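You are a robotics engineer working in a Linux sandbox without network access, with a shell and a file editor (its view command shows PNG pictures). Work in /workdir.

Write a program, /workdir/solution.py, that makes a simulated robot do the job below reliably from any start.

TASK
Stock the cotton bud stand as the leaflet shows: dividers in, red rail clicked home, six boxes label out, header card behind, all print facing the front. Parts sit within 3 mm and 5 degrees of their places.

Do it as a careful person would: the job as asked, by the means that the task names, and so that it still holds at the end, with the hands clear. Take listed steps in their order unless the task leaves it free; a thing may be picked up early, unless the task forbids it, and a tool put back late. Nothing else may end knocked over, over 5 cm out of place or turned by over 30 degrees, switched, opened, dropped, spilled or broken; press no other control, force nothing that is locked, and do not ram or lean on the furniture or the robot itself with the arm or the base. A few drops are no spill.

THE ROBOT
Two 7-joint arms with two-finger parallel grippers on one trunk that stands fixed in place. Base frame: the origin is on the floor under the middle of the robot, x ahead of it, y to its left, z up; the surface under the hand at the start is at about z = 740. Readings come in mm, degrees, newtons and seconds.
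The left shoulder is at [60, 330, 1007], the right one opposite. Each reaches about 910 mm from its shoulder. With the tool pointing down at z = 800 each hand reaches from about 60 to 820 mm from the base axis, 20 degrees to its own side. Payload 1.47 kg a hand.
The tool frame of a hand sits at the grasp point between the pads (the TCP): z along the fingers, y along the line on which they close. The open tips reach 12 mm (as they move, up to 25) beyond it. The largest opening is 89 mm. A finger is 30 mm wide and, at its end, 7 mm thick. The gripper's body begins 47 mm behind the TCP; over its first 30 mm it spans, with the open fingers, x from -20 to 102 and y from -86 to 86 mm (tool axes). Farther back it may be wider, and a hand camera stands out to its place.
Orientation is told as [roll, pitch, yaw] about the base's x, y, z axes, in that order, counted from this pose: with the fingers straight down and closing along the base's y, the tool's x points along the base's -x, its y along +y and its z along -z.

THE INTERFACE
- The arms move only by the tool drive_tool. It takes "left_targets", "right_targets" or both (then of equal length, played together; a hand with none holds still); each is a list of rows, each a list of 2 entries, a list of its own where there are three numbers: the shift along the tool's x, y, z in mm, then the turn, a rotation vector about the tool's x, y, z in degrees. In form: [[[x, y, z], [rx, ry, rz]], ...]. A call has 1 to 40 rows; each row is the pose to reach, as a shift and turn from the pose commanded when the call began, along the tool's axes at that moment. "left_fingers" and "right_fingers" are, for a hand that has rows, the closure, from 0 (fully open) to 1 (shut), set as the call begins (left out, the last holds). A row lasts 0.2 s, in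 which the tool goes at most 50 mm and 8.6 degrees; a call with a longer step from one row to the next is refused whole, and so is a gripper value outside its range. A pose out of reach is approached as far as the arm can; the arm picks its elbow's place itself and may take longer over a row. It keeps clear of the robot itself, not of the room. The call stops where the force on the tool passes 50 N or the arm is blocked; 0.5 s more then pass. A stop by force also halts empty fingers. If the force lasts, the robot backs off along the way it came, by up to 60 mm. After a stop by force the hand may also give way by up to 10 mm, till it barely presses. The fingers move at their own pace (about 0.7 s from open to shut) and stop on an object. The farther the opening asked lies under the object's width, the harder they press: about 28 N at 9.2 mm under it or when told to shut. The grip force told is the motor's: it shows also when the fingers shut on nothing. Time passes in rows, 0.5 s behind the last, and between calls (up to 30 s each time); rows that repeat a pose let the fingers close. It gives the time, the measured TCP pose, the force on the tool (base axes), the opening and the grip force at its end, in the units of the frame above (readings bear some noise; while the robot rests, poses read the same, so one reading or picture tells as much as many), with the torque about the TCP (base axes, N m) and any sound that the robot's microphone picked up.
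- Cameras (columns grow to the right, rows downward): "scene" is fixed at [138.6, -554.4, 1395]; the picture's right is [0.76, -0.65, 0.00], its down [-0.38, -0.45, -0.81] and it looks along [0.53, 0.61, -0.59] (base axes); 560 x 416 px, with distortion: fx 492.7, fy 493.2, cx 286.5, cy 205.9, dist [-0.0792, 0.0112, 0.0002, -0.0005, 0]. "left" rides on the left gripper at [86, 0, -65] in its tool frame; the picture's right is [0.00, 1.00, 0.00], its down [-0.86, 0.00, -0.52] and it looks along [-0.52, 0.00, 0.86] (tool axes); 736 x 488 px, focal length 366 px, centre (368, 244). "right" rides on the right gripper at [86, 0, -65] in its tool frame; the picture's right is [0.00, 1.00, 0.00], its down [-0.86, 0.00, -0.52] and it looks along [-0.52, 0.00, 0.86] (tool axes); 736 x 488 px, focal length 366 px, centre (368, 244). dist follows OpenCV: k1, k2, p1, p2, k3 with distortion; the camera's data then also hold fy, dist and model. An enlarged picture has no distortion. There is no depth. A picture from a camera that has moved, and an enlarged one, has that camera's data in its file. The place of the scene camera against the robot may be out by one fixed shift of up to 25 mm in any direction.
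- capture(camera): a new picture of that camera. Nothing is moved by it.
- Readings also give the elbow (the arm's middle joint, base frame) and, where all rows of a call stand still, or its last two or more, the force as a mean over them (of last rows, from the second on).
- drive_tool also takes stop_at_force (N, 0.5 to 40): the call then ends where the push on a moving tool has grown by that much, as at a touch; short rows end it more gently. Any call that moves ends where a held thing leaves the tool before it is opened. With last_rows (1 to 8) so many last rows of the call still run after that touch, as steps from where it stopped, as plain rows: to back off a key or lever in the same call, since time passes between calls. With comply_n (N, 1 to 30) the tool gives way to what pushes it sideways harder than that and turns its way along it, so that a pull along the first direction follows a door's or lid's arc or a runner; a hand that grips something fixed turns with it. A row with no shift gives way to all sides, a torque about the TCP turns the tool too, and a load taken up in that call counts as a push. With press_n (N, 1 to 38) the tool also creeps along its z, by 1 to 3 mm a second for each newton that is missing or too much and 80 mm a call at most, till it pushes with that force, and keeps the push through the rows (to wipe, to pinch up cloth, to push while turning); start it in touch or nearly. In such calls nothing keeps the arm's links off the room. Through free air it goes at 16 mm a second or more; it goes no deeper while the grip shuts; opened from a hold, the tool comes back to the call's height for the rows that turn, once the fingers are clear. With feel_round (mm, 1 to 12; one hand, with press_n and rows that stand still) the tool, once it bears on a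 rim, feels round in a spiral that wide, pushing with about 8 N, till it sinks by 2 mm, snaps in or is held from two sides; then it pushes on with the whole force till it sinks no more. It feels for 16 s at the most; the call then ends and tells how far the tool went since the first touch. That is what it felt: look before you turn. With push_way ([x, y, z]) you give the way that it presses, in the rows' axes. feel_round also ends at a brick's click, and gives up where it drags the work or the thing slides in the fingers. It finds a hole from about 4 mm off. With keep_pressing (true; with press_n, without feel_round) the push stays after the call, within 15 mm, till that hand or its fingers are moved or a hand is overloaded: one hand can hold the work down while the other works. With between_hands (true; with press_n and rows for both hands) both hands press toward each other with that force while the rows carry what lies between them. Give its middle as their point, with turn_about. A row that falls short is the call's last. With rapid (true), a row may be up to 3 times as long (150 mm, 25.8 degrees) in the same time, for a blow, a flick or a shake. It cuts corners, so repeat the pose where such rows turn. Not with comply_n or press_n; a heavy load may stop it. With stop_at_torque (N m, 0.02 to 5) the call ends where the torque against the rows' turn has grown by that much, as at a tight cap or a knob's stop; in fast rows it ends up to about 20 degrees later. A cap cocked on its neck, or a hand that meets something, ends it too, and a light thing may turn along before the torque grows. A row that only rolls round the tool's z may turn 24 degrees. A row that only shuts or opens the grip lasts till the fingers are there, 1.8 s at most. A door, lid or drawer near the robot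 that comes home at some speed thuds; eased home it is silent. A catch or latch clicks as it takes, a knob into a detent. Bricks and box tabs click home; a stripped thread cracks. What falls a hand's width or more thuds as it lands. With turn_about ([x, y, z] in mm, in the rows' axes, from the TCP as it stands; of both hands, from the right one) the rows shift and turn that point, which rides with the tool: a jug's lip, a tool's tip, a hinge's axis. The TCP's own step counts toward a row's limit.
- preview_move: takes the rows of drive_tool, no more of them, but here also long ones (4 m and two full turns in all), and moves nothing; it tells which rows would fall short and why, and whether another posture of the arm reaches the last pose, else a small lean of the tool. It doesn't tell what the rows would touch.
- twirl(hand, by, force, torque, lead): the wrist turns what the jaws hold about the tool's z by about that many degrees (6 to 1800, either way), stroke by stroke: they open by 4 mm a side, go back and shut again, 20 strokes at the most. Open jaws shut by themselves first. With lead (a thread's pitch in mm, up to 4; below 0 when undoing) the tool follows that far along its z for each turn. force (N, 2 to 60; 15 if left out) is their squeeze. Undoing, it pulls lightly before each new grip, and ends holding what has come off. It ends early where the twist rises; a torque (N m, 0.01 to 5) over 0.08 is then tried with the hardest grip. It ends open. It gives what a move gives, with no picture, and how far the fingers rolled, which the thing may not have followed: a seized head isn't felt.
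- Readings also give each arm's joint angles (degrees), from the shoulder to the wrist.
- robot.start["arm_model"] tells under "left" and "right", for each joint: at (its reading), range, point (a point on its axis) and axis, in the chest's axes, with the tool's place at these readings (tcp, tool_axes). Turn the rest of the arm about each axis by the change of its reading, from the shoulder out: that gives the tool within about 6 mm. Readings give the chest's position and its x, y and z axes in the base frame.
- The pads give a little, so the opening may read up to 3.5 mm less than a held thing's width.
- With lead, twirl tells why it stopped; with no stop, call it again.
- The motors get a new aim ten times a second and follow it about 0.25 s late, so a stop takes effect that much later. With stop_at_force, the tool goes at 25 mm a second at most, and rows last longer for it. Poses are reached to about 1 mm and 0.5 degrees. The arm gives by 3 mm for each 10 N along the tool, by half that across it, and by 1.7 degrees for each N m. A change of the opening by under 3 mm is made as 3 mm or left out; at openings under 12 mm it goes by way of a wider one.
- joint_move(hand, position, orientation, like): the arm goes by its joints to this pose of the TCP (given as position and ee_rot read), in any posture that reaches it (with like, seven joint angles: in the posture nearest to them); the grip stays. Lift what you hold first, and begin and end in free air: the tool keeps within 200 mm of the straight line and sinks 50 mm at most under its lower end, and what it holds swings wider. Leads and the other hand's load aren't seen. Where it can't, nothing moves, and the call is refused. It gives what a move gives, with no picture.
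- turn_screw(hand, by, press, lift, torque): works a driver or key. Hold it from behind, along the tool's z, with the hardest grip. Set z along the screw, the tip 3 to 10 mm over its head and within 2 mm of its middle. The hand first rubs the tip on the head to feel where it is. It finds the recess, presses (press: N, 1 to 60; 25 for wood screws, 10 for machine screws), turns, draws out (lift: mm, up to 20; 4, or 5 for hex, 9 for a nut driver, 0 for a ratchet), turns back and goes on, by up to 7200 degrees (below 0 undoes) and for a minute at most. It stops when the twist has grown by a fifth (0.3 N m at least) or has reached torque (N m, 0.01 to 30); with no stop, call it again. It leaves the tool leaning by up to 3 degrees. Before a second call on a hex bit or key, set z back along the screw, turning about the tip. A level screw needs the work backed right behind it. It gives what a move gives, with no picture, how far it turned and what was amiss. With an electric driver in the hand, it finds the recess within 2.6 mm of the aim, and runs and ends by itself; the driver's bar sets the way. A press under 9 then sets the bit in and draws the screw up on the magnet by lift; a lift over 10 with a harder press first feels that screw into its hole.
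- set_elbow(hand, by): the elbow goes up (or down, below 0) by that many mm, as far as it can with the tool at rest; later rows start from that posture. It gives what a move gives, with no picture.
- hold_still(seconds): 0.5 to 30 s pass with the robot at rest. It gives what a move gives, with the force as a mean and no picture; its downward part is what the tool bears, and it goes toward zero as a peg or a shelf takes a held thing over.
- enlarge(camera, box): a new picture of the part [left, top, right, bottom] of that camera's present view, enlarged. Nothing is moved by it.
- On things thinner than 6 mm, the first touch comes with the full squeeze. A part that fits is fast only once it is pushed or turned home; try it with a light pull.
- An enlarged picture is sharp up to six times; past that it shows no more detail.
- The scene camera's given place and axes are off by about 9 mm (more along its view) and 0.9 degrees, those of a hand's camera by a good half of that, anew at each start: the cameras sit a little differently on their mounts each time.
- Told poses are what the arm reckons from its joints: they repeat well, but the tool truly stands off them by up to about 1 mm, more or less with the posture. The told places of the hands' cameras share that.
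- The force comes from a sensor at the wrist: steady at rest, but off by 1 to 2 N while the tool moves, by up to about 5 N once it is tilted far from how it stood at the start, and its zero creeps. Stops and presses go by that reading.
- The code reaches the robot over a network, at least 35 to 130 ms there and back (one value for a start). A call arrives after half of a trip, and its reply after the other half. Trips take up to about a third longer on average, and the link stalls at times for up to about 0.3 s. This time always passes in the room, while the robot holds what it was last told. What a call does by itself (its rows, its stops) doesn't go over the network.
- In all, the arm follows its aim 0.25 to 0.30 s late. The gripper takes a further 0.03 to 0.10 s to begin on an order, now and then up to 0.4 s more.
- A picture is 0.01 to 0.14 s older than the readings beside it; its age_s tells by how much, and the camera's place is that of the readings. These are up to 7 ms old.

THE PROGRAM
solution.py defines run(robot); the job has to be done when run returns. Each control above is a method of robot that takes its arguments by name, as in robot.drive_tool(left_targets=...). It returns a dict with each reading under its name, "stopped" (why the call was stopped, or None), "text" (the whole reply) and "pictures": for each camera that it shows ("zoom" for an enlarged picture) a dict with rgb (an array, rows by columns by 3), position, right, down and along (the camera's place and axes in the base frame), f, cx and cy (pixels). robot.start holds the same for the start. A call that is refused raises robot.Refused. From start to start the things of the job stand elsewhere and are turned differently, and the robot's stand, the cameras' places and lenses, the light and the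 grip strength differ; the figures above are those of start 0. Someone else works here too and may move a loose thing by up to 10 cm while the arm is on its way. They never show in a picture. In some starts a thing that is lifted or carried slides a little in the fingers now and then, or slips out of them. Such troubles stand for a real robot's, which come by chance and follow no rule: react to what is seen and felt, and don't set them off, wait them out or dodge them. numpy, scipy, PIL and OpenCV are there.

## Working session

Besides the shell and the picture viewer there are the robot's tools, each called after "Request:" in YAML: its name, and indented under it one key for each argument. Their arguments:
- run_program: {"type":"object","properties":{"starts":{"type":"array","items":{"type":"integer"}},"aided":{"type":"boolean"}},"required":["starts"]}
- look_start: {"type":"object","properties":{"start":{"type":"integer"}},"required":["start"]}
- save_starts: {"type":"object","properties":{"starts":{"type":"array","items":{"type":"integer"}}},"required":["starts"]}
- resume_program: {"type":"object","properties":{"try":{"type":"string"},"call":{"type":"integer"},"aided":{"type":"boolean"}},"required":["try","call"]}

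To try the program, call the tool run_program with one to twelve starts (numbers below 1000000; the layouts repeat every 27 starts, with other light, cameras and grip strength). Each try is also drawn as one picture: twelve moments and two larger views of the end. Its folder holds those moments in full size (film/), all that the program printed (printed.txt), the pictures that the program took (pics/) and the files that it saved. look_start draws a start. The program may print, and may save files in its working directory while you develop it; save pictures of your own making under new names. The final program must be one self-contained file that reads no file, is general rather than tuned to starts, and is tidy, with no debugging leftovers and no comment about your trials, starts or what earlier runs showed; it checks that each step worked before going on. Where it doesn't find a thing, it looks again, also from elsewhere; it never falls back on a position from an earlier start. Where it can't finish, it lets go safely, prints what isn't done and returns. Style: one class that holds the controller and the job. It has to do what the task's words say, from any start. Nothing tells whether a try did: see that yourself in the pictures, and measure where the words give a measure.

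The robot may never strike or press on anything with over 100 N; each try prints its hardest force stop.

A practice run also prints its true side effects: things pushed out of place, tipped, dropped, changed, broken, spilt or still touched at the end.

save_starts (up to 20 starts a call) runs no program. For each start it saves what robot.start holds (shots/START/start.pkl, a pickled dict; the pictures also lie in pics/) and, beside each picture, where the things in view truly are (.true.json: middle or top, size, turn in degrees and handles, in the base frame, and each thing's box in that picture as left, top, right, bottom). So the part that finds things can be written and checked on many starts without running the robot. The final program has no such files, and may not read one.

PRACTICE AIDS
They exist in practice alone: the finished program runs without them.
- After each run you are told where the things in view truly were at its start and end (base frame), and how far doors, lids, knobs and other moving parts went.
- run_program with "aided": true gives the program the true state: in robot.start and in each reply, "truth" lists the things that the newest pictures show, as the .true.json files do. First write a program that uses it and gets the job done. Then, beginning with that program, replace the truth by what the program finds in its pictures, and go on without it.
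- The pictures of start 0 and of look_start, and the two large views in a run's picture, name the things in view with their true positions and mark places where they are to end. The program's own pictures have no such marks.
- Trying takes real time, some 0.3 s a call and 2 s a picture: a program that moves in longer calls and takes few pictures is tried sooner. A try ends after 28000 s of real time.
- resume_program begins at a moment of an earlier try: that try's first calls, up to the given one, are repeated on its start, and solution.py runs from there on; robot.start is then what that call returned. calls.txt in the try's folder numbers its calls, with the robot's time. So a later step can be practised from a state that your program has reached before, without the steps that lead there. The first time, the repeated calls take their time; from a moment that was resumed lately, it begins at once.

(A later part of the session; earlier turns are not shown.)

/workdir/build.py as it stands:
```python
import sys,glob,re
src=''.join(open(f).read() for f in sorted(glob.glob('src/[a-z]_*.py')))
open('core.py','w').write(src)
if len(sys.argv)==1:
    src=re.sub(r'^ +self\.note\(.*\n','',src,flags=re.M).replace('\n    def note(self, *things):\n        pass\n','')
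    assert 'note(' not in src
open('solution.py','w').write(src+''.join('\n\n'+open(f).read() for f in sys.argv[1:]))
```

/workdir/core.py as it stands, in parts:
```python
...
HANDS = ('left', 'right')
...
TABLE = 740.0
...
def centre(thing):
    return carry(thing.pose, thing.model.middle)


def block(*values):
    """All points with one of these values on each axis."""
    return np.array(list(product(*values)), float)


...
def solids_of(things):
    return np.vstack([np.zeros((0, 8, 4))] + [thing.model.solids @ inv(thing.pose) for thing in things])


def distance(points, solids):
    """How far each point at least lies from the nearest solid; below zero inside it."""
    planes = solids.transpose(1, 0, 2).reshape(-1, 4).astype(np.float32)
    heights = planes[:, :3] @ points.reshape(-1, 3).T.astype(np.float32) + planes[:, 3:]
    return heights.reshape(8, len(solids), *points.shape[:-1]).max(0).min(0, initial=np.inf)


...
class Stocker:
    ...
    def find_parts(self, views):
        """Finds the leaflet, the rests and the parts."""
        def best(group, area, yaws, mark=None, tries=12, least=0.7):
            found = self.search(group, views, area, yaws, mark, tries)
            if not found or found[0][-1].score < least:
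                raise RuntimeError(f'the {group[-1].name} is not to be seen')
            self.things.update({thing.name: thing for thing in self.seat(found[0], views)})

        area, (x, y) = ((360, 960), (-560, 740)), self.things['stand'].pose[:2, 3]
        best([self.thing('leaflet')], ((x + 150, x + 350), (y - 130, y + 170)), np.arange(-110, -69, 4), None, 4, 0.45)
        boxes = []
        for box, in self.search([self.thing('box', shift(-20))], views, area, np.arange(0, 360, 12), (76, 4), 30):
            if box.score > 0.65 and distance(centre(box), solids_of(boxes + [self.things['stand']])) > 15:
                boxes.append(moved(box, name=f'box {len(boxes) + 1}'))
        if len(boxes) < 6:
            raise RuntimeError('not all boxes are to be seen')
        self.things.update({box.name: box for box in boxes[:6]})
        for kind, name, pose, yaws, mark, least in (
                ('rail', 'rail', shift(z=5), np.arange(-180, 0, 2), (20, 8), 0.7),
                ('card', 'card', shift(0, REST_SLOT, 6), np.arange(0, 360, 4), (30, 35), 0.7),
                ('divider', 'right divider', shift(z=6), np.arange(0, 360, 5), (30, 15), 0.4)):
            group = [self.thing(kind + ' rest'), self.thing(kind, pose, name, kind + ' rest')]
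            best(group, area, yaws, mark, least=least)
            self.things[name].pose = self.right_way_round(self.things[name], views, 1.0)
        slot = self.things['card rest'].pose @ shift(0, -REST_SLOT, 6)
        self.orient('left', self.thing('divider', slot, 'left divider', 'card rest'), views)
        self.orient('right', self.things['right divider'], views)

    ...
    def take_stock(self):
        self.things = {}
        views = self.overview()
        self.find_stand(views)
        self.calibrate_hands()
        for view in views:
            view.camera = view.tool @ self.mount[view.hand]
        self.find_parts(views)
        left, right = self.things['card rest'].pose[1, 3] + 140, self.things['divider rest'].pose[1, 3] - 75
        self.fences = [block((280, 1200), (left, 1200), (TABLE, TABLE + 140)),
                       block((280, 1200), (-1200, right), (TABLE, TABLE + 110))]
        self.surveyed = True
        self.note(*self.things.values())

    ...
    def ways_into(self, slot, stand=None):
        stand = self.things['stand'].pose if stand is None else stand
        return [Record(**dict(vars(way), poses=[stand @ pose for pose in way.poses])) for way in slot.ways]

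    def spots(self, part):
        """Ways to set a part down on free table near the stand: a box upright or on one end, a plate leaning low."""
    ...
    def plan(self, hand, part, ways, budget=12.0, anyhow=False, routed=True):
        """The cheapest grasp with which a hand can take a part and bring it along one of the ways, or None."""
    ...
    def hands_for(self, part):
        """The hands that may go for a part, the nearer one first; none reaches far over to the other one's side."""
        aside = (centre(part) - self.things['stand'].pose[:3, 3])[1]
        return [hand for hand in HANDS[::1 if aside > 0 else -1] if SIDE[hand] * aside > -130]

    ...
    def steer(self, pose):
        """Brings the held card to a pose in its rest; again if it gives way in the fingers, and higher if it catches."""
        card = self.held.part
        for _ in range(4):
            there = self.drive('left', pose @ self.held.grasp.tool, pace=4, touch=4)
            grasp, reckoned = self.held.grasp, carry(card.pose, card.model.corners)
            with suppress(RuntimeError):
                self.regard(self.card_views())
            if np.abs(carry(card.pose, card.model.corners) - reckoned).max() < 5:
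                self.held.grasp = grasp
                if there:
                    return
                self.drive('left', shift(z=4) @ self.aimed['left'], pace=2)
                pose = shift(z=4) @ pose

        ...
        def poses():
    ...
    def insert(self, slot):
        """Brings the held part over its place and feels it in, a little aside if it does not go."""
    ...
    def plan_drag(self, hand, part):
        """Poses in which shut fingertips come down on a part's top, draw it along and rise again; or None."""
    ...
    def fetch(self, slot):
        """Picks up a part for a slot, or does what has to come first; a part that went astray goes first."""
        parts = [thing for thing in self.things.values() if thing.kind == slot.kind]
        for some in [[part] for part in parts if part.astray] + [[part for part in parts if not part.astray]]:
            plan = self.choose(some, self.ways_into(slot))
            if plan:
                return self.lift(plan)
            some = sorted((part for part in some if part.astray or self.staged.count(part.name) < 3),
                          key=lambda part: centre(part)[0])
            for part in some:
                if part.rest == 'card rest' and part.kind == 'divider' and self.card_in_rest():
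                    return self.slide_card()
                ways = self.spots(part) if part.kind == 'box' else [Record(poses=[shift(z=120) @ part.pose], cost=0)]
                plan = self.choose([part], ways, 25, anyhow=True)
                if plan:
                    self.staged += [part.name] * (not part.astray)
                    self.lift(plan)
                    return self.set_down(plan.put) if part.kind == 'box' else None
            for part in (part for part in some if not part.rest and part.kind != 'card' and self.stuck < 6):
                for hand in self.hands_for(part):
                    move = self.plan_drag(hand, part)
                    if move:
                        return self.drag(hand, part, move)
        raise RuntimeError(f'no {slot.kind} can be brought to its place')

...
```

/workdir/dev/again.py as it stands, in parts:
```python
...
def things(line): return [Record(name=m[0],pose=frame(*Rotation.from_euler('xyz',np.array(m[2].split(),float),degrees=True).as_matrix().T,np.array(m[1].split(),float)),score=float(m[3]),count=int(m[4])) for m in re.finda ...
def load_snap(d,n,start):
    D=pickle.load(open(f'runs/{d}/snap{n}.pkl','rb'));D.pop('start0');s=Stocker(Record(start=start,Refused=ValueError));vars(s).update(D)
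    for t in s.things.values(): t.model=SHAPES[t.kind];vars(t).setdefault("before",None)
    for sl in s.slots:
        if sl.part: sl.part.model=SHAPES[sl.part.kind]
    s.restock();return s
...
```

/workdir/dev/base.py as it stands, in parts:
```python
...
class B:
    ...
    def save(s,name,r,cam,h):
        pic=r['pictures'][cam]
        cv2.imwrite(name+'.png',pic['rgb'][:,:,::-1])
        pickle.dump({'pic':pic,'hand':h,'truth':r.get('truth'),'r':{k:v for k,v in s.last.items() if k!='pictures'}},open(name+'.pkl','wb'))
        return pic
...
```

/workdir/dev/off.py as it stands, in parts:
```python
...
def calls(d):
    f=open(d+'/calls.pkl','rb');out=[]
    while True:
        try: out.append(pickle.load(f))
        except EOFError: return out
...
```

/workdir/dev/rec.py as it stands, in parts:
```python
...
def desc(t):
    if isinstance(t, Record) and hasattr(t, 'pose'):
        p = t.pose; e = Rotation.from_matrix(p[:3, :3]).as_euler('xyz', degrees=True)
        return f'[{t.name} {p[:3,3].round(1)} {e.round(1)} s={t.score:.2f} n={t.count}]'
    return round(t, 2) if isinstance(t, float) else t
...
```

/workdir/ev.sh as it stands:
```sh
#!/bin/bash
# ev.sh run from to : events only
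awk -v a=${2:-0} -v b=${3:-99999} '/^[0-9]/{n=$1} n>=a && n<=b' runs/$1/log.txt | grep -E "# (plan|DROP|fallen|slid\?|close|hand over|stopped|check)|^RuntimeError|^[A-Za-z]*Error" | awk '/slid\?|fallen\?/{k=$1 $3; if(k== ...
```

Request:
run_program:
  starts: [175,176,177,178,179,180,181,182,183,184,185,186]
  aided: true

```text
start 175: the program ran to its end; ended at 834 s after 473 calls; force stops 0; side effects: none; picture: runs/068_start175/film.png
truly, at the start (base frame, mm): cotton bud stand middle [681.0, 16.0, 780.0], turned -90.0 degrees; lane divider middle [577.0, 372.0, 798.0], turned -10.0 degrees; lane divider middle [591.0, -419.0, 798.0], turned 18.0 degrees; header card middle [584.0, 412.0, 841.0], turned -10.0 degrees; new bud box middle [410.0, 158.0, 778.0], turned -75.0 degrees; new bud box middle [601.0, 262.0, 778.0], turned 98.0 degrees; new bud box middle [754.0, 303.0, 778.0], turned -109.0 degrees; new bud box middle [438.0, -286.0, 778.0], turned 9.0 degrees; new bud box middle [608.0, -270.0, 778.0], turned -101.0 degrees; new bud box middle [762.0, -283.0, 778.0], turned -111.0 degrees; price rail middle [516.0, -31.0, 761.0], turned -86.0 degrees; rail rest middle [516.0, -31.0, 747.0], turned -86.0 degrees
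truly, at the end (base frame, mm): cotton bud stand middle [677.0, 15.0, 780.0], turned -88.0 degrees; lane divider middle [674.0, 72.0, 799.0], turned 2.0 degrees; lane divider middle [676.0, -42.0, 799.0], turned 2.0 degrees; header card middle [751.0, 18.0, 871.0], turned -88.0 degrees; new bud box middle [702.0, 16.0, 844.0], turned -88.0 degrees; new bud box middle [628.0, 129.0, 796.0], turned -88.0 degrees; new bud box middle [699.0, 130.0, 844.0], turned -88.0 degrees; new bud box middle [635.0, -101.0, 796.0], turned -88.0 degrees; new bud box middle [632.0, 14.0, 796.0], turned -88.0 degrees; new bud box middle [705.0, -99.0, 844.0], turned -88.0 degrees; price rail middle [607.0, 13.0, 762.0], turned -88.0 degrees; almond tester middle [520.0, -535.0, 792.0], turned -10.0 degrees; card rest middle [580.0, 389.0, 755.0], turned -10.0 degrees
Setback: the box 3 slipped out of the fingers.
The stand is stocked.
cpu 110 calls 473

start 176: the program ran to its end; ended at 961 s after 527 calls; force stops 0; side effects: none; picture: runs/068_start176/film.png
truly, at the start (base frame, mm): cotton bud stand middle [704.0, 151.0, 780.0], turned -92.0 degrees; lane divider middle [703.0, 558.0, 798.0], turned 26.0 degrees; lane divider middle [717.0, -213.0, 798.0], turned 0.0 degrees; header card middle [685.0, 594.0, 841.0], turned 26.0 degrees; new bud box middle [519.0, 434.0, 778.0], turned -71.0 degrees; new bud box middle [629.0, 416.0, 778.0], turned 118.0 degrees; new bud box middle [715.0, 403.0, 778.0], turned -93.0 degrees; new bud box middle [580.0, -143.0, 778.0], turned 62.0 degrees; new bud box middle [668.0, -118.0, 778.0], turned -93.0 degrees; new bud box middle [830.0, -119.0, 778.0], turned -47.0 degrees; price rail middle [510.0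, 142.0, 761.0], turned -82.0 degrees; price card middle [340.0, 830.0, 776.0], turned -180.0 degrees; large wash carton middle [450.0, 828.0, 807.0], turned -96.0 degrees; price card rest middle [340.0, 830.0, 751.0], turned -180.0 degrees; rail rest middle [510.0, 142.0, 747.0], turned -82.0 degrees; divider rest middle [717.0, -213.0, 755.0], turned 0.0 degrees
truly, at the end (base frame, mm): cotton bud stand middle [687.0, 148.0, 780.0], turned -86.0 degrees; lane divider middle [682.0, 205.0, 799.0], turned 4.0 degrees; lane divider middle [689.0, 91.0, 799.0], turned 4.0 degrees; header card middle [756.0, 153.0, 871.0], turned -86.0 degrees; new bud box middle [720.0, 36.0, 844.0], turned -86.0 degrees; new bud box middle [703.0, 265.0, 844.0], turned -85.0 degrees; new bud box middle [712.0, 151.0, 844.0], turned -86.0 degrees; new bud box middle [642.0, 145.0, 796.0], turned -86.0 degrees; new bud box middle [635.0, 260.0, 796.0], turned -88.0 degrees; new bud box middle [653.0, 30.0, 796.0], turned -86.0 degrees; price rail middle [617.0, 143.0, 762.0], turned -86.0 degrees; almond tester middle [570.0, -385.0, 792.0], turned -10.0 degrees
Setback: the box 3 is not where it was.
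Setback: the box 2 slipped out of the fingers.
The stand is stocked.
cpu 118 calls 527

start 177: the program ran to its end; ended at 756 s after 400 calls; force stops 0; side effects: none; picture: runs/068_start177/film.png
truly, at the start (base frame, mm): cotton bud stand middle [739.0, -6.0, 780.0], turned -94.0 degrees; lane divider middle [674.0, 416.0, 798.0], turned -19.0 degrees; lane divider middle [696.0, -410.0, 798.0], turned -5.0 degrees; header card middle [687.0, 455.0, 841.0], turned -19.0 degrees; new bud box middle [447.0, 241.0, 778.0], turned -88.0 degrees; new bud box middle [581.0, 288.0, 778.0], turned 84.0 degrees; new bud box middle [687.0, 275.0, 778.0], turned -123.0 degrees; new bud box middle [538.0, -301.0, 778.0], turned 105.0 degrees; new bud box middle [646.0, -306.0, 778.0], turned -94.0 degrees; new bud box middle [741.0, -288.0, 778.0], turned -78.0 degrees; price rail middle [535.0, 13.0, 761.0], turned -81.0 degrees; rail rest middle [535.0, 13.0, 747.0], turned -81.0 degrees; almond tester middle [570.0, -535.0, 792.0], turned -10.0 degrees; divider rest middle [696.0, -410.0, 755.0], turned -5.0 degrees
truly, at the end (base frame, mm): cotton bud stand middle [703.0, -13.0, 780.0], turned -81.0 degrees; lane divider middle [693.0, 44.0, 799.0], turned 9.0 degrees; lane divider middle [710.0, -70.0, 799.0], turned 9.0 degrees; header card middle [766.0, 427.0, 863.0], turned -19.0 degrees; new bud box middle [447.0, 241.0, 778.0], turned -88.0 degrees; new bud box middle [728.0, -9.0, 844.0], turned -81.0 degrees; new bud box middle [710.0, 104.0, 844.0], turned -81.0 degrees; new bud box middle [641.0, 94.0, 796.0], turned -81.0 degrees; new bud box middle [744.0, -123.0, 844.0], turned -81.0 degrees; new bud box middle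 [658.0, -20.0, 796.0], turned -81.0 degrees; price rail middle [634.0, -23.0, 762.0], turned -81.0 degrees
Setback: no box can be brought to its place.
Setback: no box can be brought to its place.
Setback: no box can be brought to its place.
Setback: no box can be brought to its place.
Setback: no box can be brought to its place.
Setback: no box can be brought to its place.
Setback: no box can be brought to its place.
Setback: no box can be brought to its place.
Not done: box, card
cpu 127 calls 400

start 178: the program ran to its end; ended at 942 s after 490 calls; force stops 0; side effects: none; picture: runs/068_start178/film.png
truly, at the start (base frame, mm): cotton bud stand middle [642.0, 100.0, 780.0], turned -90.0 degrees; lane divider middle [543.0, 482.0, 798.0], turned -3.0 degrees; lane divider middle [709.0, -327.0, 798.0], turned 11.0 degrees; header card middle [545.0, 523.0, 841.0], turned -3.0 degrees; new bud box middle [495.0, 381.0, 778.0], turned -78.0 degrees; new bud box middle [593.0, 378.0, 778.0], turned 85.0 degrees; new bud box middle [774.0, 380.0, 778.0], turned -138.0 degrees; new bud box middle [466.0, -148.0, 778.0], turned 77.0 degrees; new bud box middle [563.0, -201.0, 778.0], turned -104.0 degrees; new bud box middle [694.0, -183.0, 778.0], turned -55.0 degrees; price rail middle [457.0, 106.0, 761.0], turned -102.0 degrees; rail rest middle [457.0, 106.0, 747.0], turned -102.0 degrees; card rest middle [544.0, 502.0, 755.0], turned -3.0 degrees; almond tester middle [520.0, -435.0, 792.0], turned -10.0 degrees; wild fig tester middle [605.0, -425.0, 792.0], turned -78.0 degrees; divider rest middle [709.0, -327.0, 755.0], turned 11.0 degrees
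truly, at the end (base frame, mm): cotton bud stand middle [642.0, 100.0, 780.0], turned -90.0 degrees; lane divider middle [640.0, 158.0, 799.0], turned 0.0 degrees; lane divider middle [641.0, 43.0, 799.0], turned 0.0 degrees; header card middle [714.0, 99.0, 871.0], turned -90.0 degrees; new bud box middle [667.0, 101.0, 844.0], turned -90.0 degrees; new bud box middle [668.0, 216.0, 844.0], turned -90.0 degrees; new bud box middle [599.0, 215.0, 796.0], turned -90.0 degrees; new bud box middle [600.0, -15.0, 796.0], turned -90.0 degrees; new bud box middle [668.0, -14.0, 844.0], turned -90.0 degrees; new bud box middle [597.0, 100.0, 796.0], turned -90.0 degrees; price rail middle [572.0, 100.0, 762.0], turned -90.0 degrees; almond tester middle [520.0, -435.0, 792.0], turned -10.0 degrees; wild fig tester middle [605.0, -425.0, 792.0], turned -78.0 degrees
Setback: the box 5 is not where it was.
Setback: the box 2 slipped out of the fingers.
The stand is stocked.
cpu 136 calls 490

start 179: the program ran to its end; ended at 853 s after 457 calls; force stops 0; side effects: none; picture: runs/068_start179/film.png
truly, at the start (base frame, mm): cotton bud stand middle [660.0, -8.0, 780.0], turned -89.0 degrees; lane divider middle [638.0, 414.0, 798.0], turned -29.0 degrees; lane divider middle [591.0, -385.0, 798.0], turned -2.0 degrees; header card middle [657.0, 449.0, 841.0], turned -29.0 degrees; new bud box middle [519.0, 272.0, 778.0], turned -105.0 degrees; new bud box middle [635.0, 264.0, 778.0], turned 96.0 degrees; new bud box middle [742.0, 248.0, 778.0], turned -96.0 degrees; new bud box middle [512.0, -245.0, 778.0], turned 113.0 degrees; new bud box middle [625.0, -265.0, 778.0], turned -90.0 degrees; new bud box middle [751.0, -311.0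, 778.0], turned 36.0 degrees; price rail middle [455.0, 19.0, 761.0], turned -67.0 degrees; rail rest middle [455.0, 19.0, 747.0], turned -67.0 degrees; divider rest middle [591.0, -385.0, 755.0], turned -2.0 degrees; almond tester middle [520.0, -535.0, 792.0], turned -10.0 degrees; wild fig tester middle [605.0, -525.0, 792.0], turned -78.0 degrees
truly, at the end (base frame, mm): cotton bud stand middle [660.0, -8.0, 780.0], turned -89.0 degrees; lane divider middle [657.0, 49.0, 799.0], turned 0.0 degrees; lane divider middle [660.0, -65.0, 799.0], turned 0.0 degrees; header card middle [729.0, -8.0, 871.0], turned -89.0 degrees; new bud box middle [684.0, 107.0, 844.0], turned -90.0 degrees; new bud box middle [616.0, -9.0, 796.0], turned -90.0 degrees; new bud box middle [614.0, 106.0, 796.0], turned -90.0 degrees; new bud box middle [687.0, -123.0, 844.0], turned -89.0 degrees; new bud box middle [685.0, -9.0, 844.0], turned -89.0 degrees; new bud box middle [616.0, -123.0, 796.0], turned -90.0 degrees; price rail middle [590.0, -9.0, 762.0], turned -90.0 degrees; almond tester middle [520.0, -535.0, 792.0], turned -10.0 degrees
Setback: the left divider is not where it was.
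The stand is stocked.
cpu 128 calls 457

start 180: the program ran to its end; ended at 900 s after 454 calls; force stops 0; side effects: none; picture: runs/068_start180/film.png
truly, at the start (base frame, mm): cotton bud stand middle [672.0, 44.0, 780.0], turned -89.0 degrees; lane divider middle [687.0, 461.0, 798.0], turned 11.0 degrees; lane divider middle [716.0, -351.0, 798.0], turned -20.0 degrees; header card middle [679.0, 501.0, 841.0], turned 11.0 degrees; new bud box middle [470.0, 319.0, 778.0], turned -103.0 degrees; new bud box middle [562.0, 306.0, 778.0], turned 100.0 degrees; new bud box middle [812.0, 284.0, 778.0], turned -90.0 degrees; new bud box middle [456.0, -219.0, 778.0], turned 99.0 degrees; new bud box middle [587.0, -232.0, 778.0], turned -89.0 degrees; new bud box middle [711.0, -213.0, 778.0], turned -84.0 degrees; price rail middle [516.0, 39.0, 761.0], turned -99.0 degrees; rail rest middle [516.0, 39.0, 747.0], turned -99.0 degrees
truly, at the end (base frame, mm): cotton bud stand middle [672.0, 44.0, 780.0], turned -89.0 degrees; lane divider middle [670.0, 101.0, 799.0], turned 1.0 degrees; lane divider middle [671.0, -13.0, 799.0], turned 1.0 degrees; header card middle [745.0, 46.0, 871.0], turned -89.0 degrees; new bud box middle [696.0, 44.0, 844.0], turned -89.0 degrees; new bud box middle [695.0, 160.0, 844.0], turned -89.0 degrees; new bud box middle [629.0, -71.0, 796.0], turned -89.0 degrees; new bud box middle [628.0, 45.0, 796.0], turned -89.0 degrees; new bud box middle [698.0, -71.0, 844.0], turned -89.0 degrees; new bud box middle [625.0, 159.0, 796.0], turned -89.0 degrees; price rail middle [601.0, 43.0, 762.0], turned -89.0 degrees; almond tester middle [520.0, -485.0, 792.0], turned -10.0 degrees
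Setback: the way to the left divider is not free.
The stand is stocked.
cpu 141 calls 454

start 181: the program ran to its end; ended at 997 s after 575 calls; force stops 0; side effects: none; picture: runs/068_start181/film.png
truly, at the start (base frame, mm): cotton bud stand middle [753.0, 84.0, 780.0], turned -88.0 degrees; lane divider middle [694.0, 503.0, 798.0], turned 13.0 degrees; lane divider middle [583.0, -308.0, 798.0], turned 7.0 degrees; header card middle [685.0, 542.0, 841.0], turned 13.0 degrees; new bud box middle [560.0, 391.0, 778.0], turned -88.0 degrees; new bud box middle [641.0, 381.0, 778.0], turned 100.0 degrees; new bud box middle [725.0, 370.0, 778.0], turned -90.0 degrees; new bud box middle [453.0, -109.0, 778.0], turned 92.0 degrees; new bud box middle [641.0, -182.0, 778.0], turned -77.0 degrees; new bud box middle [757.0, -176.0, 778.0], turned -80.0 degrees; price rail middle [569.0, 95.0, 761.0], turned -74.0 degrees; price card middle [340.0, 780.0, 776.0], turned 180.0 degrees; large wash carton middle [450.0, 778.0, 807.0], turned -96.0 degrees; price card rest middle [340.0, 780.0, 751.0], turned -180.0 degrees; small cream carton middle [550.0, 780.0, 785.0], turned -177.0 degrees; divider rest middle [583.0, -308.0, 755.0], turned 7.0 degrees
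truly, at the end (base frame, mm): cotton bud stand middle [725.0, 77.0, 780.0], turned -77.0 degrees; lane divider middle [711.0, 133.0, 799.0], turned 12.0 degrees; lane divider middle [734.0, 20.0, 799.0], turned 13.0 degrees; header card middle [796.0, 92.0, 871.0], turned -77.0 degrees; new bud box middle [724.0, 194.0, 844.0], turned -78.0 degrees; new bud box middle [680.0, 67.0, 796.0], turned -77.0 degrees; new bud box middle [750.0, 82.0, 844.0], turned -77.0 degrees; new bud box middle [656.0, 178.0, 796.0], turned -78.0 degrees; new bud box middle [774.0, -29.0, 844.0], turned -77.0 degrees; new bud box middle [706.0, -46.0, 796.0], turned -77.0 degrees; price rail middle [656.0, 61.0, 762.0], turned -77.0 degrees; almond tester middle [570.0, -435.0, 792.0], turned -10.0 degrees; divider rest middle [583.0, -308.0, 755.0], turned 7.0 degrees
Setback: the left divider is not where it was.
Setback: the box 3 is not where it was.
Setback: the box 6 slipped out of the fingers.
Setback: the box 2 slipped out of the fingers.
The stand is stocked.
cpu 120 calls 575

start 182: the program ran to its end; ended at 891 s after 506 calls; force stops 0; side effects: none; picture: runs/068_start182/film.png
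truly, at the start (base frame, mm): cotton bud stand middle [697.0, -3.0, 780.0], turned -84.0 degrees; lane divider middle [685.0, 402.0, 798.0], turned 15.0 degrees; lane divider middle [603.0, -400.0, 798.0], turned 4.0 degrees; header card middle [675.0, 441.0, 841.0], turned 15.0 degrees; new bud box middle [477.0, 271.0, 778.0], turned -99.0 degrees; new bud box middle [616.0, 278.0, 778.0], turned 108.0 degrees; new bud box middle [756.0, 275.0, 778.0], turned -109.0 degrees; new bud box middle [522.0, -250.0, 778.0], turned 80.0 degrees; new bud box middle [615.0, -285.0, 778.0], turned -97.0 degrees; new bud box middle [706.0, -289.0, 778.0], turned -69.0 degrees; price rail middle [457.0, 19.0, 761.0], turned -90.0 degrees; rail rest middle [457.0, 19.0, 747.0], turned -90.0 degrees; card rest middle [680.0, 422.0, 755.0], turned 15.0 degrees; divider rest middle [603.0, -400.0, 755.0], turned 4.0 degrees
truly, at the end (base frame, mm): cotton bud stand middle [695.0, -4.0, 780.0], turned -83.0 degrees; lane divider middle [687.0, 53.0, 799.0], turned 7.0 degrees; lane divider middle [699.0, -61.0, 798.0], turned 7.0 degrees; header card middle [764.0, 5.0, 871.0], turned -83.0 degrees; new bud box middle [720.0, 0.0, 844.0], turned -83.0 degrees; new bud box middle [706.0, 113.0, 844.0], turned -83.0 degrees; new bud box middle [667.0, -123.0, 796.0], turned -83.0 degrees; new bud box middle [637.0, 105.0, 796.0], turned -84.0 degrees; new bud box middle [733.0, -115.0, 844.0], turned -83.0 degrees; new bud box middle [650.0, -8.0, 796.0], turned -83.0 degrees; price rail middle [625.0, -12.0, 762.0], turned -83.0 degrees; almond tester middle [520.0, -535.0, 792.0], turned -10.0 degrees
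Setback: the box 6 slipped out of the fingers.
Setback: the box 2 is not where it was.
The stand is stocked.
cpu 125 calls 506

start 183: the program ran to its end; ended at 861 s after 486 calls; force stops 0; side effects: none; picture: runs/068_start183/film.png
truly, at the start (base frame, mm): cotton bud stand middle [706.0, -38.0, 780.0], turned -88.0 degrees; lane divider middle [685.0, 338.0, 798.0], turned -7.0 degrees; lane divider middle [503.0, -418.0, 798.0], turned 4.0 degrees; header card middle [691.0, 379.0, 841.0], turned -7.0 degrees; new bud box middle [494.0, 214.0, 778.0], turned -74.0 degrees; new bud box middle [608.0, 210.0, 778.0], turned 90.0 degrees; new bud box middle [683.0, 233.0, 778.0], turned -84.0 degrees; new bud box middle [438.0, -299.0, 778.0], turned 83.0 degrees; new bud box middle [619.0, -322.0, 778.0], turned -90.0 degrees; new bud box middle [722.0, -283.0, 778.0], turned 37.0 degrees; price rail middle [529.0, -37.0, 761.0], turned -107.0 degrees; divider rest middle [503.0, -418.0, 755.0], turned 4.0 degrees; rail rest middle [529.0, -37.0, 747.0], turned -107.0 degrees
truly, at the end (base frame, mm): cotton bud stand middle [701.0, -40.0, 780.0], turned -86.0 degrees; lane divider middle [695.0, 17.0, 799.0], turned 4.0 degrees; lane divider middle [703.0, -97.0, 799.0], turned 4.0 degrees; header card middle [774.0, -35.0, 871.0], turned -86.0 degrees; new bud box middle [717.0, 76.0, 844.0], turned -86.0 degrees; new bud box middle [658.0, -43.0, 796.0], turned -86.0 degrees; new bud box middle [647.0, 72.0, 796.0], turned -86.0 degrees; new bud box middle [663.0, -157.0, 796.0], turned -86.0 degrees; new bud box middle [725.0, -37.0, 844.0], turned -86.0 degrees; new bud box middle [732.0, -153.0, 844.0], turned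 -86.0 degrees; price rail middle [631.0, -44.0, 762.0], turned -86.0 degrees; divider rest middle [503.0, -418.0, 755.0], turned 4.0 degrees
Setback: not all boxes are to be seen.
The stand is stocked.
cpu 124 calls 486

start 184: the program ran to its end; ended at 831 s after 444 calls; force stops 0; side effects: none; picture: runs/068_start184/film.png
truly, at the start (base frame, mm): cotton bud stand middle [689.0, 96.0, 780.0], turned -87.0 degrees; lane divider middle [735.0, 459.0, 798.0], turned 2.0 degrees; lane divider middle [737.0, -276.0, 798.0], turned 6.0 degrees; header card middle [733.0, 499.0, 841.0], turned 2.0 degrees; new bud box middle [433.0, 285.0, 778.0], turned 82.0 degrees; new bud box middle [668.0, 351.0, 778.0], turned 99.0 degrees; new bud box middle [772.0, 360.0, 778.0], turned -91.0 degrees; new bud box middle [557.0, -161.0, 778.0], turned 79.0 degrees; new bud box middle [640.0, -166.0, 778.0], turned -75.0 degrees; new bud box middle [794.0, -160.0, 778.0], turned -63.0 degrees; price rail middle [526.0, 96.0, 761.0], turned -84.0 degrees; price card middle [340.0, 780.0, 776.0], turned -180.0 degrees; large wash carton middle [450.0, 778.0, 807.0], turned -96.0 degrees; price card rest middle [340.0, 780.0, 751.0], turned -180.0 degrees; almond ticket middle [530.0, -585.0, 771.0], turned -90.0 degrees; small cream carton middle [550.0, 780.0, 785.0], turned -177.0 degrees
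truly, at the end (base frame, mm): cotton bud stand middle [689.0, 96.0, 780.0], turned -87.0 degrees; lane divider middle [684.0, 153.0, 799.0], turned 3.0 degrees; lane divider middle [690.0, 38.0, 798.0], turned 3.0 degrees; header card middle [763.0, 99.0, 871.0], turned -87.0 degrees; new bud box middle [714.0, 98.0, 844.0], turned -86.0 degrees; new bud box middle [707.0, 212.0, 844.0], turned -87.0 degrees; new bud box middle [639.0, 209.0, 796.0], turned -87.0 degrees; new bud box middle [644.0, 93.0, 796.0], turned -87.0 degrees; new bud box middle [719.0, -18.0, 844.0], turned -87.0 degrees; new bud box middle [653.0, -21.0, 796.0], turned -87.0 degrees; price rail middle [619.0, 92.0, 762.0], turned -87.0 degrees; almond tester middle [570.0, -435.0, 792.0], turned -10.0 degrees
The stand is stocked.
cpu 103 calls 444

start 185: the program ran to its end; ended at 848 s after 450 calls; force stops 0; side effects: none; picture: runs/068_start185/film.png
truly, at the start (base frame, mm): cotton bud stand middle [693.0, 108.0, 780.0], turned -92.0 degrees; lane divider middle [769.0, 508.0, 798.0], turned 6.0 degrees; lane divider middle [732.0, -297.0, 798.0], turned -13.0 degrees; header card middle [765.0, 548.0, 841.0], turned 6.0 degrees; new bud box middle [535.0, 369.0, 778.0], turned -69.0 degrees; new bud box middle [624.0, 388.0, 778.0], turned 83.0 degrees; new bud box middle [707.0, 380.0, 778.0], turned -80.0 degrees; new bud box middle [544.0, -191.0, 778.0], turned 56.0 degrees; new bud box middle [658.0, -167.0, 778.0], turned 80.0 degrees; new bud box middle [760.0, -179.0, 778.0], turned -94.0 degrees; price rail middle [518.0, 91.0, 761.0], turned -84.0 degrees; price card middle [340.0, 780.0, 776.0], turned 180.0 degrees; large wash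 carton middle [450.0, 778.0, 807.0], turned -96.0 degrees; price card rest middle [340.0, 780.0, 751.0], turned -180.0 degrees; small cream carton middle [550.0, 780.0, 785.0], turned -177.0 degrees; rail rest middle [518.0, 91.0, 747.0], turned -84.0 degrees
truly, at the end (base frame, mm): cotton bud stand middle [682.0, 105.0, 780.0], turned -88.0 degrees; lane divider middle [678.0, 162.0, 799.0], turned 2.0 degrees; lane divider middle [682.0, 48.0, 799.0], turned 3.0 degrees; header card middle [751.0, 107.0, 871.0], turned -88.0 degrees; new bud box middle [702.0, 221.0, 844.0], turned -87.0 degrees; new bud box middle [712.0, -9.0, 844.0], turned -87.0 degrees; new bud box middle [707.0, 106.0, 844.0], turned -88.0 degrees; new bud box middle [637.0, 103.0, 796.0], turned -88.0 degrees; new bud box middle [641.0, -12.0, 796.0], turned -88.0 degrees; new bud box middle [632.0, 217.0, 796.0], turned -88.0 degrees; price rail middle [612.0, 102.0, 762.0], turned -88.0 degrees; almond tester middle [570.0, -435.0, 792.0], turned -10.0 degrees
The stand is stocked.
cpu 147 calls 450

start 186: the program ran to its end; ended at 985 s after 502 calls; force stops 0; side effects: none; picture: runs/068_start186/film.png
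truly, at the start (base frame, mm): cotton bud stand middle [639.0, -57.0, 780.0], turned -87.0 degrees; lane divider middle [643.0, 358.0, 798.0], turned 20.0 degrees; lane divider middle [582.0, -449.0, 798.0], turned 30.0 degrees; header card middle [629.0, 396.0, 841.0], turned 20.0 degrees; new bud box middle [548.0, 234.0, 778.0], turned -94.0 degrees; new bud box middle [624.0, 209.0, 778.0], turned 82.0 degrees; new bud box middle [796.0, 170.0, 778.0], turned -69.0 degrees; new bud box middle [445.0, -301.0, 778.0], turned 72.0 degrees; new bud box middle [578.0, -318.0, 778.0], turned -92.0 degrees; new bud box middle [698.0, -306.0, 778.0], turned -88.0 degrees; price rail middle [484.0, -41.0, 761.0], turned -95.0 degrees; divider rest middle [582.0, -449.0, 755.0], turned 30.0 degrees; rail rest middle [484.0, -41.0, 747.0], turned -95.0 degrees; almond tester middle [520.0, -585.0, 792.0], turned -10.0 degrees; wild fig tester middle [605.0, -575.0, 792.0], turned -78.0 degrees; olive leaf tester middle [690.0, -585.0, 792.0], turned -110.0 degrees
truly, at the end (base frame, mm): cotton bud stand middle [639.0, -57.0, 780.0], turned -87.0 degrees; lane divider middle [635.0, 0.0, 799.0], turned 3.0 degrees; lane divider middle [641.0, -115.0, 799.0], turned 3.0 degrees; header card middle [712.0, -53.0, 871.0], turned -87.0 degrees; new bud box middle [659.0, 60.0, 844.0], turned -87.0 degrees; new bud box middle [596.0, -59.0, 796.0], turned -87.0 degrees; new bud box middle [599.0, -172.0, 796.0], turned -87.0 degrees; new bud box middle [589.0, 56.0, 796.0], turned -87.0 degrees; new bud box middle [669.0, -170.0, 844.0], turned -87.0 degrees; new bud box middle [664.0, -55.0, 844.0], turned -87.0 degrees; price rail middle [569.0, -60.0, 762.0], turned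 -87.0 degrees
Setback: the box 1 slipped out of the fingers.
The stand is stocked.
cpu 146 calls 502
```

```bash
cd /workdir && export OMP_NUM_THREADS=1 OPENBLAS_NUM_THREADS=1; W=140 ./ev.sh 068_start177 150 400 | grep "plan\|pulled" | cut -c1-120; ls runs/068_start177/snap* | sed 's/.*snap//' | sort -n | tr '\n' ' '; cat dev/why.py | head -40
```

```text
156 # plan rail left 2.05 15 6 [0. 0. 41.72 0. 180. 0. ]
238 # plan box 3 left 2.45 42 43 [-2.25 0. 59.73 0. 150. 0. ]
265 # plan box 4 left 1.3 42 43 [-2.74 0. 57.5 179.56 0. 12.56]
292 # plan box 5 right 2.35 42 43 [0. 0. 57.44 0. 180. 0. ]
322 # plan box 2 right 3.94 26 43 [0. 0. 73.44 180. 0. 0. ]
353 # plan box 1 right 4.06 26 43 [0. 0. 73.44 180. 0. 0. ]
0.pkl 47.pkl 82.pkl 156.pkl 195.pkl 265.pkl 292.pkl 322.pkl 353.pkl 383.pkl 385.pkl 387.pkl 389.pkl 391.pkl 393.pkl 395.pkl 397.pkl """python -m dev.why run... : at which stage the grasps of the astray part drop out"""
from dev.see import *
from collections import Counter
def why(s,p):
    ways=s.spots(p) if p.kind=='box' else [Record(poses=[shift(z=120)@p.pose],cost=0)]
    for h in s.hands_for(p):
        around=s.obstacles(h,p.name,arm=False);A=s.approaches(p,True);C=Counter();own=joined([(p.model,p.pose)])
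        for g in grasps(p.kind,True):
            k='edge' if g.width>p.model.thickness else 'face'
            if not np.isfinite(min(s.effort(h,w,g.tool) for w in A)): continue
            if not np.isfinite(min(s.effort(h,w,g.tool) for w in ways)): C[k,'put effort']+=1;continue
            t=s.plan_take(h,p,g,A,around)
            if not t:
                c=clearance(gripper(g.width,5*(g.depth<6)),[A[0].poses[0]@g.tool],around);C[k,'take','closed' if c<3 else 'open']+=1;continue
            put=next(s.puts(h,p.kind,g,ways,around),None)
            if not put: C[k,'put']+=1;continue
            if not s.reachable(h,[t],around): C[k,'ik take']+=1;continue
            if not s.reachable(h,[put],around): C[k,'ik put']+=1;continue
            if C[k,'route']+C[k,'ok']>5: C[k,'more']+=1;continue
            C[k,'ok' if s.connects(h,p,g,t,put,around) else 'route']+=1
        print(p.name,h,dict(C))
if __name__=='__main__':
    for d in sys.argv[1:]:
        s,K=last(d);s.failed=[]
        for p in s.things.values():
            if p.astray: why(s,p)
```

```bash
cd /workdir && export OMP_NUM_THREADS=1 OPENBLAS_NUM_THREADS=1; cat > /tmp/t177.py <<'E'
import sys; sys.path.insert(0,'/workdir')
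from dev.again import *
from dev.why import why
d='068_start177';C=calls('runs/'+d);s=load_snap(d,383,C[0]);s.state=[c[2] for c in C[1:384] if isinstance(c[2],dict) and 'left_position' in c[2]][-1]
for t in s.things.values(): print(desc(t))
print(s.staged)
p=[t for t in s.things.values() if t.kind=='box'][0]
print(s.hands_for(p))
W=s.spots(p);print(len(W),{tuple(w.poses[-1][:2,3].round(-2)) for w in W})
why(s,p)
slot=s.slots[8];ways=s.ways_into(slot)
for h in HANDS:
    t0=time.time();pl=s.plan(h,p,ways,30);print(h,pl and pl.cost,time.time()-t0)
    t0=time.time();pl=s.plan(h,p,W,30,True);print(h,'stage',pl and pl.cost,time.time()-t0)
    print(s.plan_drag(h,p) is not None)
E
python /tmp/t177.py
```

```text
stand [702.7 -13.1 740.2] [ -0.    0.  -81.3] s=0.99 n=2945
leaflet [970.3 -45.  740.1] [ -0.   -0.  -89.2] s=0.88 n=126
box 6 [401.9 657.3 740. ] [  0.   -0.  -63.3] s=0.79 n=62
rail rest [535.   12.6 739.8] [  0.   -0.  -81.2] s=0.88 n=297
card rest [679.7 433.5 739.9] [  0.2   0.  -18.6] s=0.88 n=183
card [787.9 418.2 771. ] [ -0.3 -15.1 -18.6] s=0.00 n=0
divider rest [ 696.5 -409.6  740. ] [-0.   0.  -5.2] s=0.92 n=201
[]
['left']
144 {(np.float64(300.0), np.float64(100.0)), (np.float64(300.0), np.float64(0.0)), (np.float64(400.0), np.float64(100.0)), (np.float64(400.0), np.float64(0.0)), (np.float64(400.0), np.float64(300.0)), (np.float64(300.0), np.float64(300.0)), (np.float64(400.0), np.float64(200.0)), (np.float64(300.0), np.float64(200.0))}
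box 6 left {('face', 'take', 'closed'): 1750, ('edge', 'put effort'): 419, ('edge', 'take', 'closed'): 989}
left None 0.8133766651153564
left stage None 2.129105567932129
False
right None 0.008824825286865234
right stage None 0.03942131996154785
False
```

```bash
cd /workdir && export OMP_NUM_THREADS=1 OPENBLAS_NUM_THREADS=1; cat > /tmp/sv.py <<'E'
import glob,re,numpy as np,collections
T=r'\[([a-z0-9 ]+?) \[([^]]*)\] \[([^]]*)\] s=([\d.]+) n=(\d+)\]'
D=collections.defaultdict(list)
for f in sorted(glob.glob('runs/04[4-9]*/log.txt')+glob.glob('runs/05[0-5]*/log.txt')+glob.glob('runs/068*/log.txt')):
    for l in open(f):
        if '# [stand' in l and 'leaflet' in l:
            for m in re.findall(T,l): D[m[0].strip('0123456789 ')].append((int(m[4]),float(m[3]),f.split('/')[1],np.array(m[1].split(),float)[:2].round().tolist()))
for k,v in D.items():
    v.sort(); print(k,len(v),np.percentile([a[0] for a in v],[1,5,50]),np.percentile([a[1] for a in v],[0,1,5,50]).round(2))
    if k=='box':
        for a in v[:14]: print('   ',a)
        for a in sorted(v,key=lambda a:a[1])[:8]: print('   ',a)
E
python /tmp/sv.py; python -c "
from PIL import Image,ImageDraw
import glob
ns=sorted(glob.glob('runs/068_start177/pics/*.png'))[3:7]
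im=Image.new('RGB',(2*552,2*366))
for i,n in enumerate(ns):
    a=Image.open(n).convert('RGB').resize((552,366));ImageDraw.Draw(a).text((4,4),n[-13:],fill='yellow');im.paste(a,(i%2*552,i//2*366))
im.save('m.png')"
```

```text
stand 100 [1311.21 2815.25 2945.  ] [0.94 0.94 0.96 0.99]
leaflet 100 [ 50.98  79.   160.  ] [0.5  0.53 0.6  0.83]
box 600 [229.99 341.95 625.  ] [0.68 0.74 0.76 0.85]
    (62, 0.79, '068_start177', [402.0, 657.0])
    (202, 0.91, '048_start122', [519.0, 434.0])
    (214, 0.94, '053_start149', [519.0, 435.0])
    (215, 0.91, '046_start113', [526.0, 424.0])
    (226, 0.94, '068_start176', [519.0, 435.0])
    (229, 0.96, '044_start93', [545.0, 424.0])
    (230, 0.94, '044_start95', [519.0, 434.0])
    (235, 0.95, '053_start147', [545.0, 425.0])
    (250, 0.95, '047_start120', [544.0, 425.0])
    (254, 0.9, '049_start140', [525.0, 425.0])
    (285, 0.94, '068_start181', [560.0, 391.0])
    (288, 0.92, '055_start151', [495.0, 382.0])
    (288, 0.93, '055_start154', [560.0, 391.0])
    (293, 0.93, '047_start100', [559.0, 392.0])
    (307, 0.68, '046_start116', [526.0, 388.0])
    (599, 0.71, '049_start134', [610.0, 316.0])
    (477, 0.73, '068_start180', [456.0, -219.0])
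    (590, 0.73, '046_start107', [610.0, 316.0])
    (705, 0.73, '045_start98', [626.0, -264.0])
    (476, 0.74, '046_start106', [613.0, 380.0])
    (482, 0.74, '048_start131', [625.0, 390.0])
    (514, 0.74, '055_start154', [640.0, 382.0])
rail rest 100 [202.99 236.   306.5 ] [0.74 0.75 0.76 0.88]
rail 100 [211.8 239.3 325.5] [0.76 0.76 0.82 0.92]
card rest 100 [102.85 106.95 179.  ] [0.61 0.61 0.64 0.81]
card 100 [ 76.99  85.95 129.  ] [0.65 0.67 0.75 0.9 ]
divider rest 100 [108.93 142.   250.5 ] [0.75 0.77 0.79 0.9 ]
right divider 100 [119.89 156.9  217.  ] [0.75 0.79 0.88 0.94]
left divider 100 [122.92 146.7  202.  ] [0.85 0.88 0.91 0.95]
```

View /workdir/m.png

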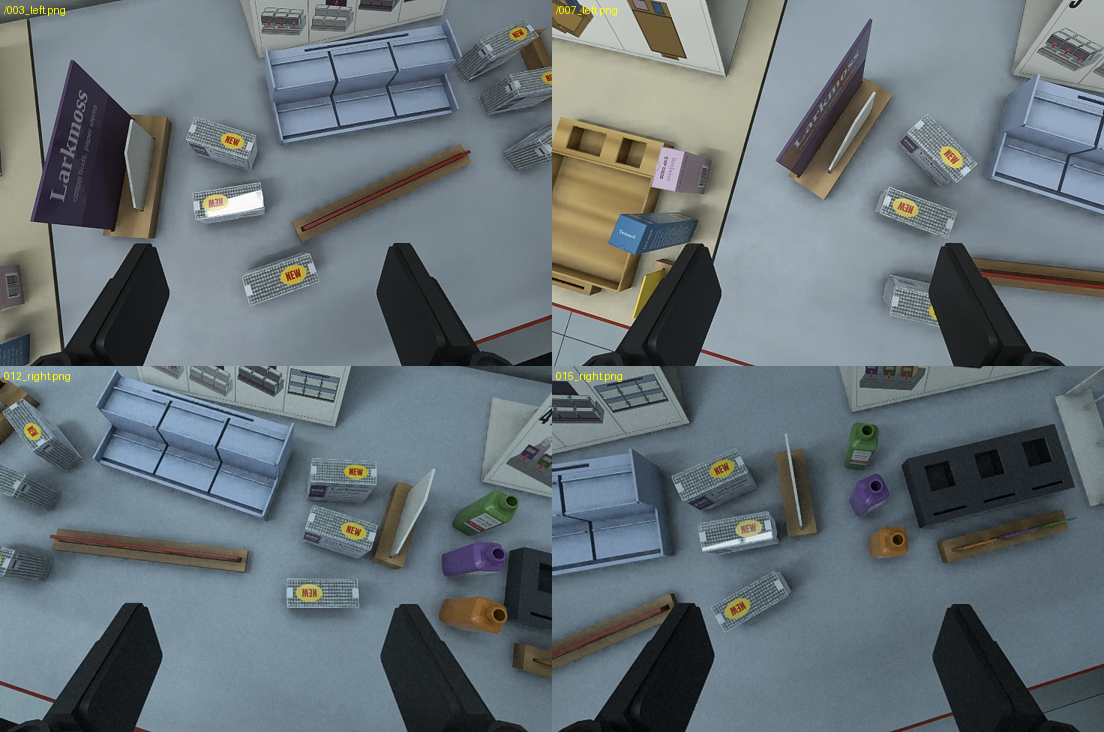

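```bash
cd /workdir && export OMP_NUM_THREADS=1 OPENBLAS_NUM_THREADS=1; python - <<'E'
from dev.sub import *
sub('d','''            if box.score > 0.65 and distance(centre(box), solids_of(boxes + [self.things['stand']])) > 15:
''','''            apart = distance(centre(box), solids_of(boxes + [self.things['stand']])) > 15
            if box.score > 0.65 and box.count > 150 and apart:
''')
sub('d','''        self.fences = [block((280, 1200), (left, 1200), (TABLE, TABLE + 140)),''','''        if not all(right < centre(thing)[1] < left for thing in self.things.values()):
            raise RuntimeError('something of a neighbouring display was taken for a part')
        self.fences = [block((280, 1200), (left, 1200), (TABLE, TABLE + 140)),''')
sub('h','''        raise RuntimeError(f'no {slot.kind} can be brought to its place')''','''        parts[self.setbacks % len(parts)].lost = True
        raise RuntimeError(f'no {slot.kind} can be brought to its place')''')
sub('f','''"""Brings the held card to a pose in its rest; again if it gives way in the fingers, and higher if it catches."""''','''"""Brings the held card to a pose in its rest; again if it gives way in the fingers, higher if it catches."""''')
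E
python build.py; awk 'length>120' core.py; cat > /tmp/sv2.py <<'E'
import glob,re,numpy as np
T=r'\[([a-z0-9 ]+?) \[([^]]*)\] \[([^]]*)\] s=([\d.]+) n=(\d+)\]'
L=[];R=[]
for f in sorted(glob.glob('runs/04[4-9]*/log.txt')+glob.glob('runs/05[0-5]*/log.txt')+glob.glob('runs/068*/log.txt')):
    for l in open(f):
        if '# [stand' in l and 'leaflet' in l:
            P={m[0]:np.array(m[1].split(),float)[1] for m in re.findall(T,l)}
            L.append(P['card rest']+140-max(P.values()));R.append(min(P.values())-P['divider rest']+75)
print(np.sort(L)[:4],np.sort(R)[:4])
E
python /tmp/sv2.py; python -m dev.final runs/068_* 2>&1 | cut -c1-200 | tail -14
```

```text
[-82.1 118.8 118.8 118.8] [74.1 74.3 74.4 74.5]
175 d(-1,-1,0) d(0,1,0) r(0,0,0) b(0,0,0) b(1,1,0) b(0,-1,0) b(-1,-1,0) b(-1,-1,0) b(-1,-2,0) c(0,3,0 t2)
176 d(0,0,0) d(0,1,0) r(0,0,0) b(-1,0,0) b(0,-1,0) b(-1,0,0) b(0,-1,0) b(0,0,0) b(0,2,0) c(0,-2,0 t2)
177 d(0,0,0) d(0,1,0) r(-1,1,0) b(0,0,0) b(1,0,0) b(0,-2,0) b(0,-2,0) b(0,-1,0) b(0,67,48) c(-425,60,-8 t15)
178 d(0,1,0) d(-1,0,0) r(0,0,0) b(-1,0,0) b(-1,1,0) b(-1,1,0) b(0,-1,0) b(0,1,0) b(0,2,0) c(1,1,0)
179 d(-1,1,1) d(0,0,1) r(0,0,0) b(1,0,0) b(1,1,0) b(0,0,0) b(0,0,0) b(0,0,0) b(-1,-2,0) c(1,-2,0 t2)
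180 d(-1,0,1) d(0,1,1) r(0,-1,0) b(0,-1,0) b(0,0,0) b(0,-1,0) b(-2,0,0) b(-1,-1,0) b(-1,-1,0) c(-1,2,0 t1)
181 d(0,-2,1) d(0,1,1) r(0,-1,0) b(1,1,0) b(1,0,0) b(-1,-1,0) b(0,-2,0) b(1,-1,0) b(0,-3,0) c(1,1,0 t1)
182 d(0,-1,0) d(0,1,0) r(-1,0,0) b(-1,0,0) b(0,0,0) b(0,-1,0) b(-2,-1,0) b(0,-1,0) b(0,1,0) c(-1,-2,0 t1)
183 d(0,0,0) d(0,0,0) r(-1,0,0) b(-1,-1,0) b(0,-1,0) b(0,-2,0) b(0,1,0) b(0,-2,0) b(-1,-2,0) c(0,2,0 t2)
184 d(0,0,0) d(0,0,0) r(0,0,0) b(-1,0,0) b(0,-1,0) b(0,-1,0) b(1,-1,0) b(0,0,0) b(0,2,0) c(1,3,0 t2)
185 d(-1,0,0) d(0,0,0) r(1,0,0) b(0,0,0) b(0,-1,0) b(0,1,0) b(0,-1,0) b(1,-2,0) b(0,-1,0) c(0,-2,0 t2)
186 d(1,1,0) d(0,1,0) r(-1,0,0) b(-1,0,0) b(-1,1,0) b(-1,-1,0) b(0,1,0) b(0,0,0) b(-2,-2,0) c(0,2,0 t1)
```

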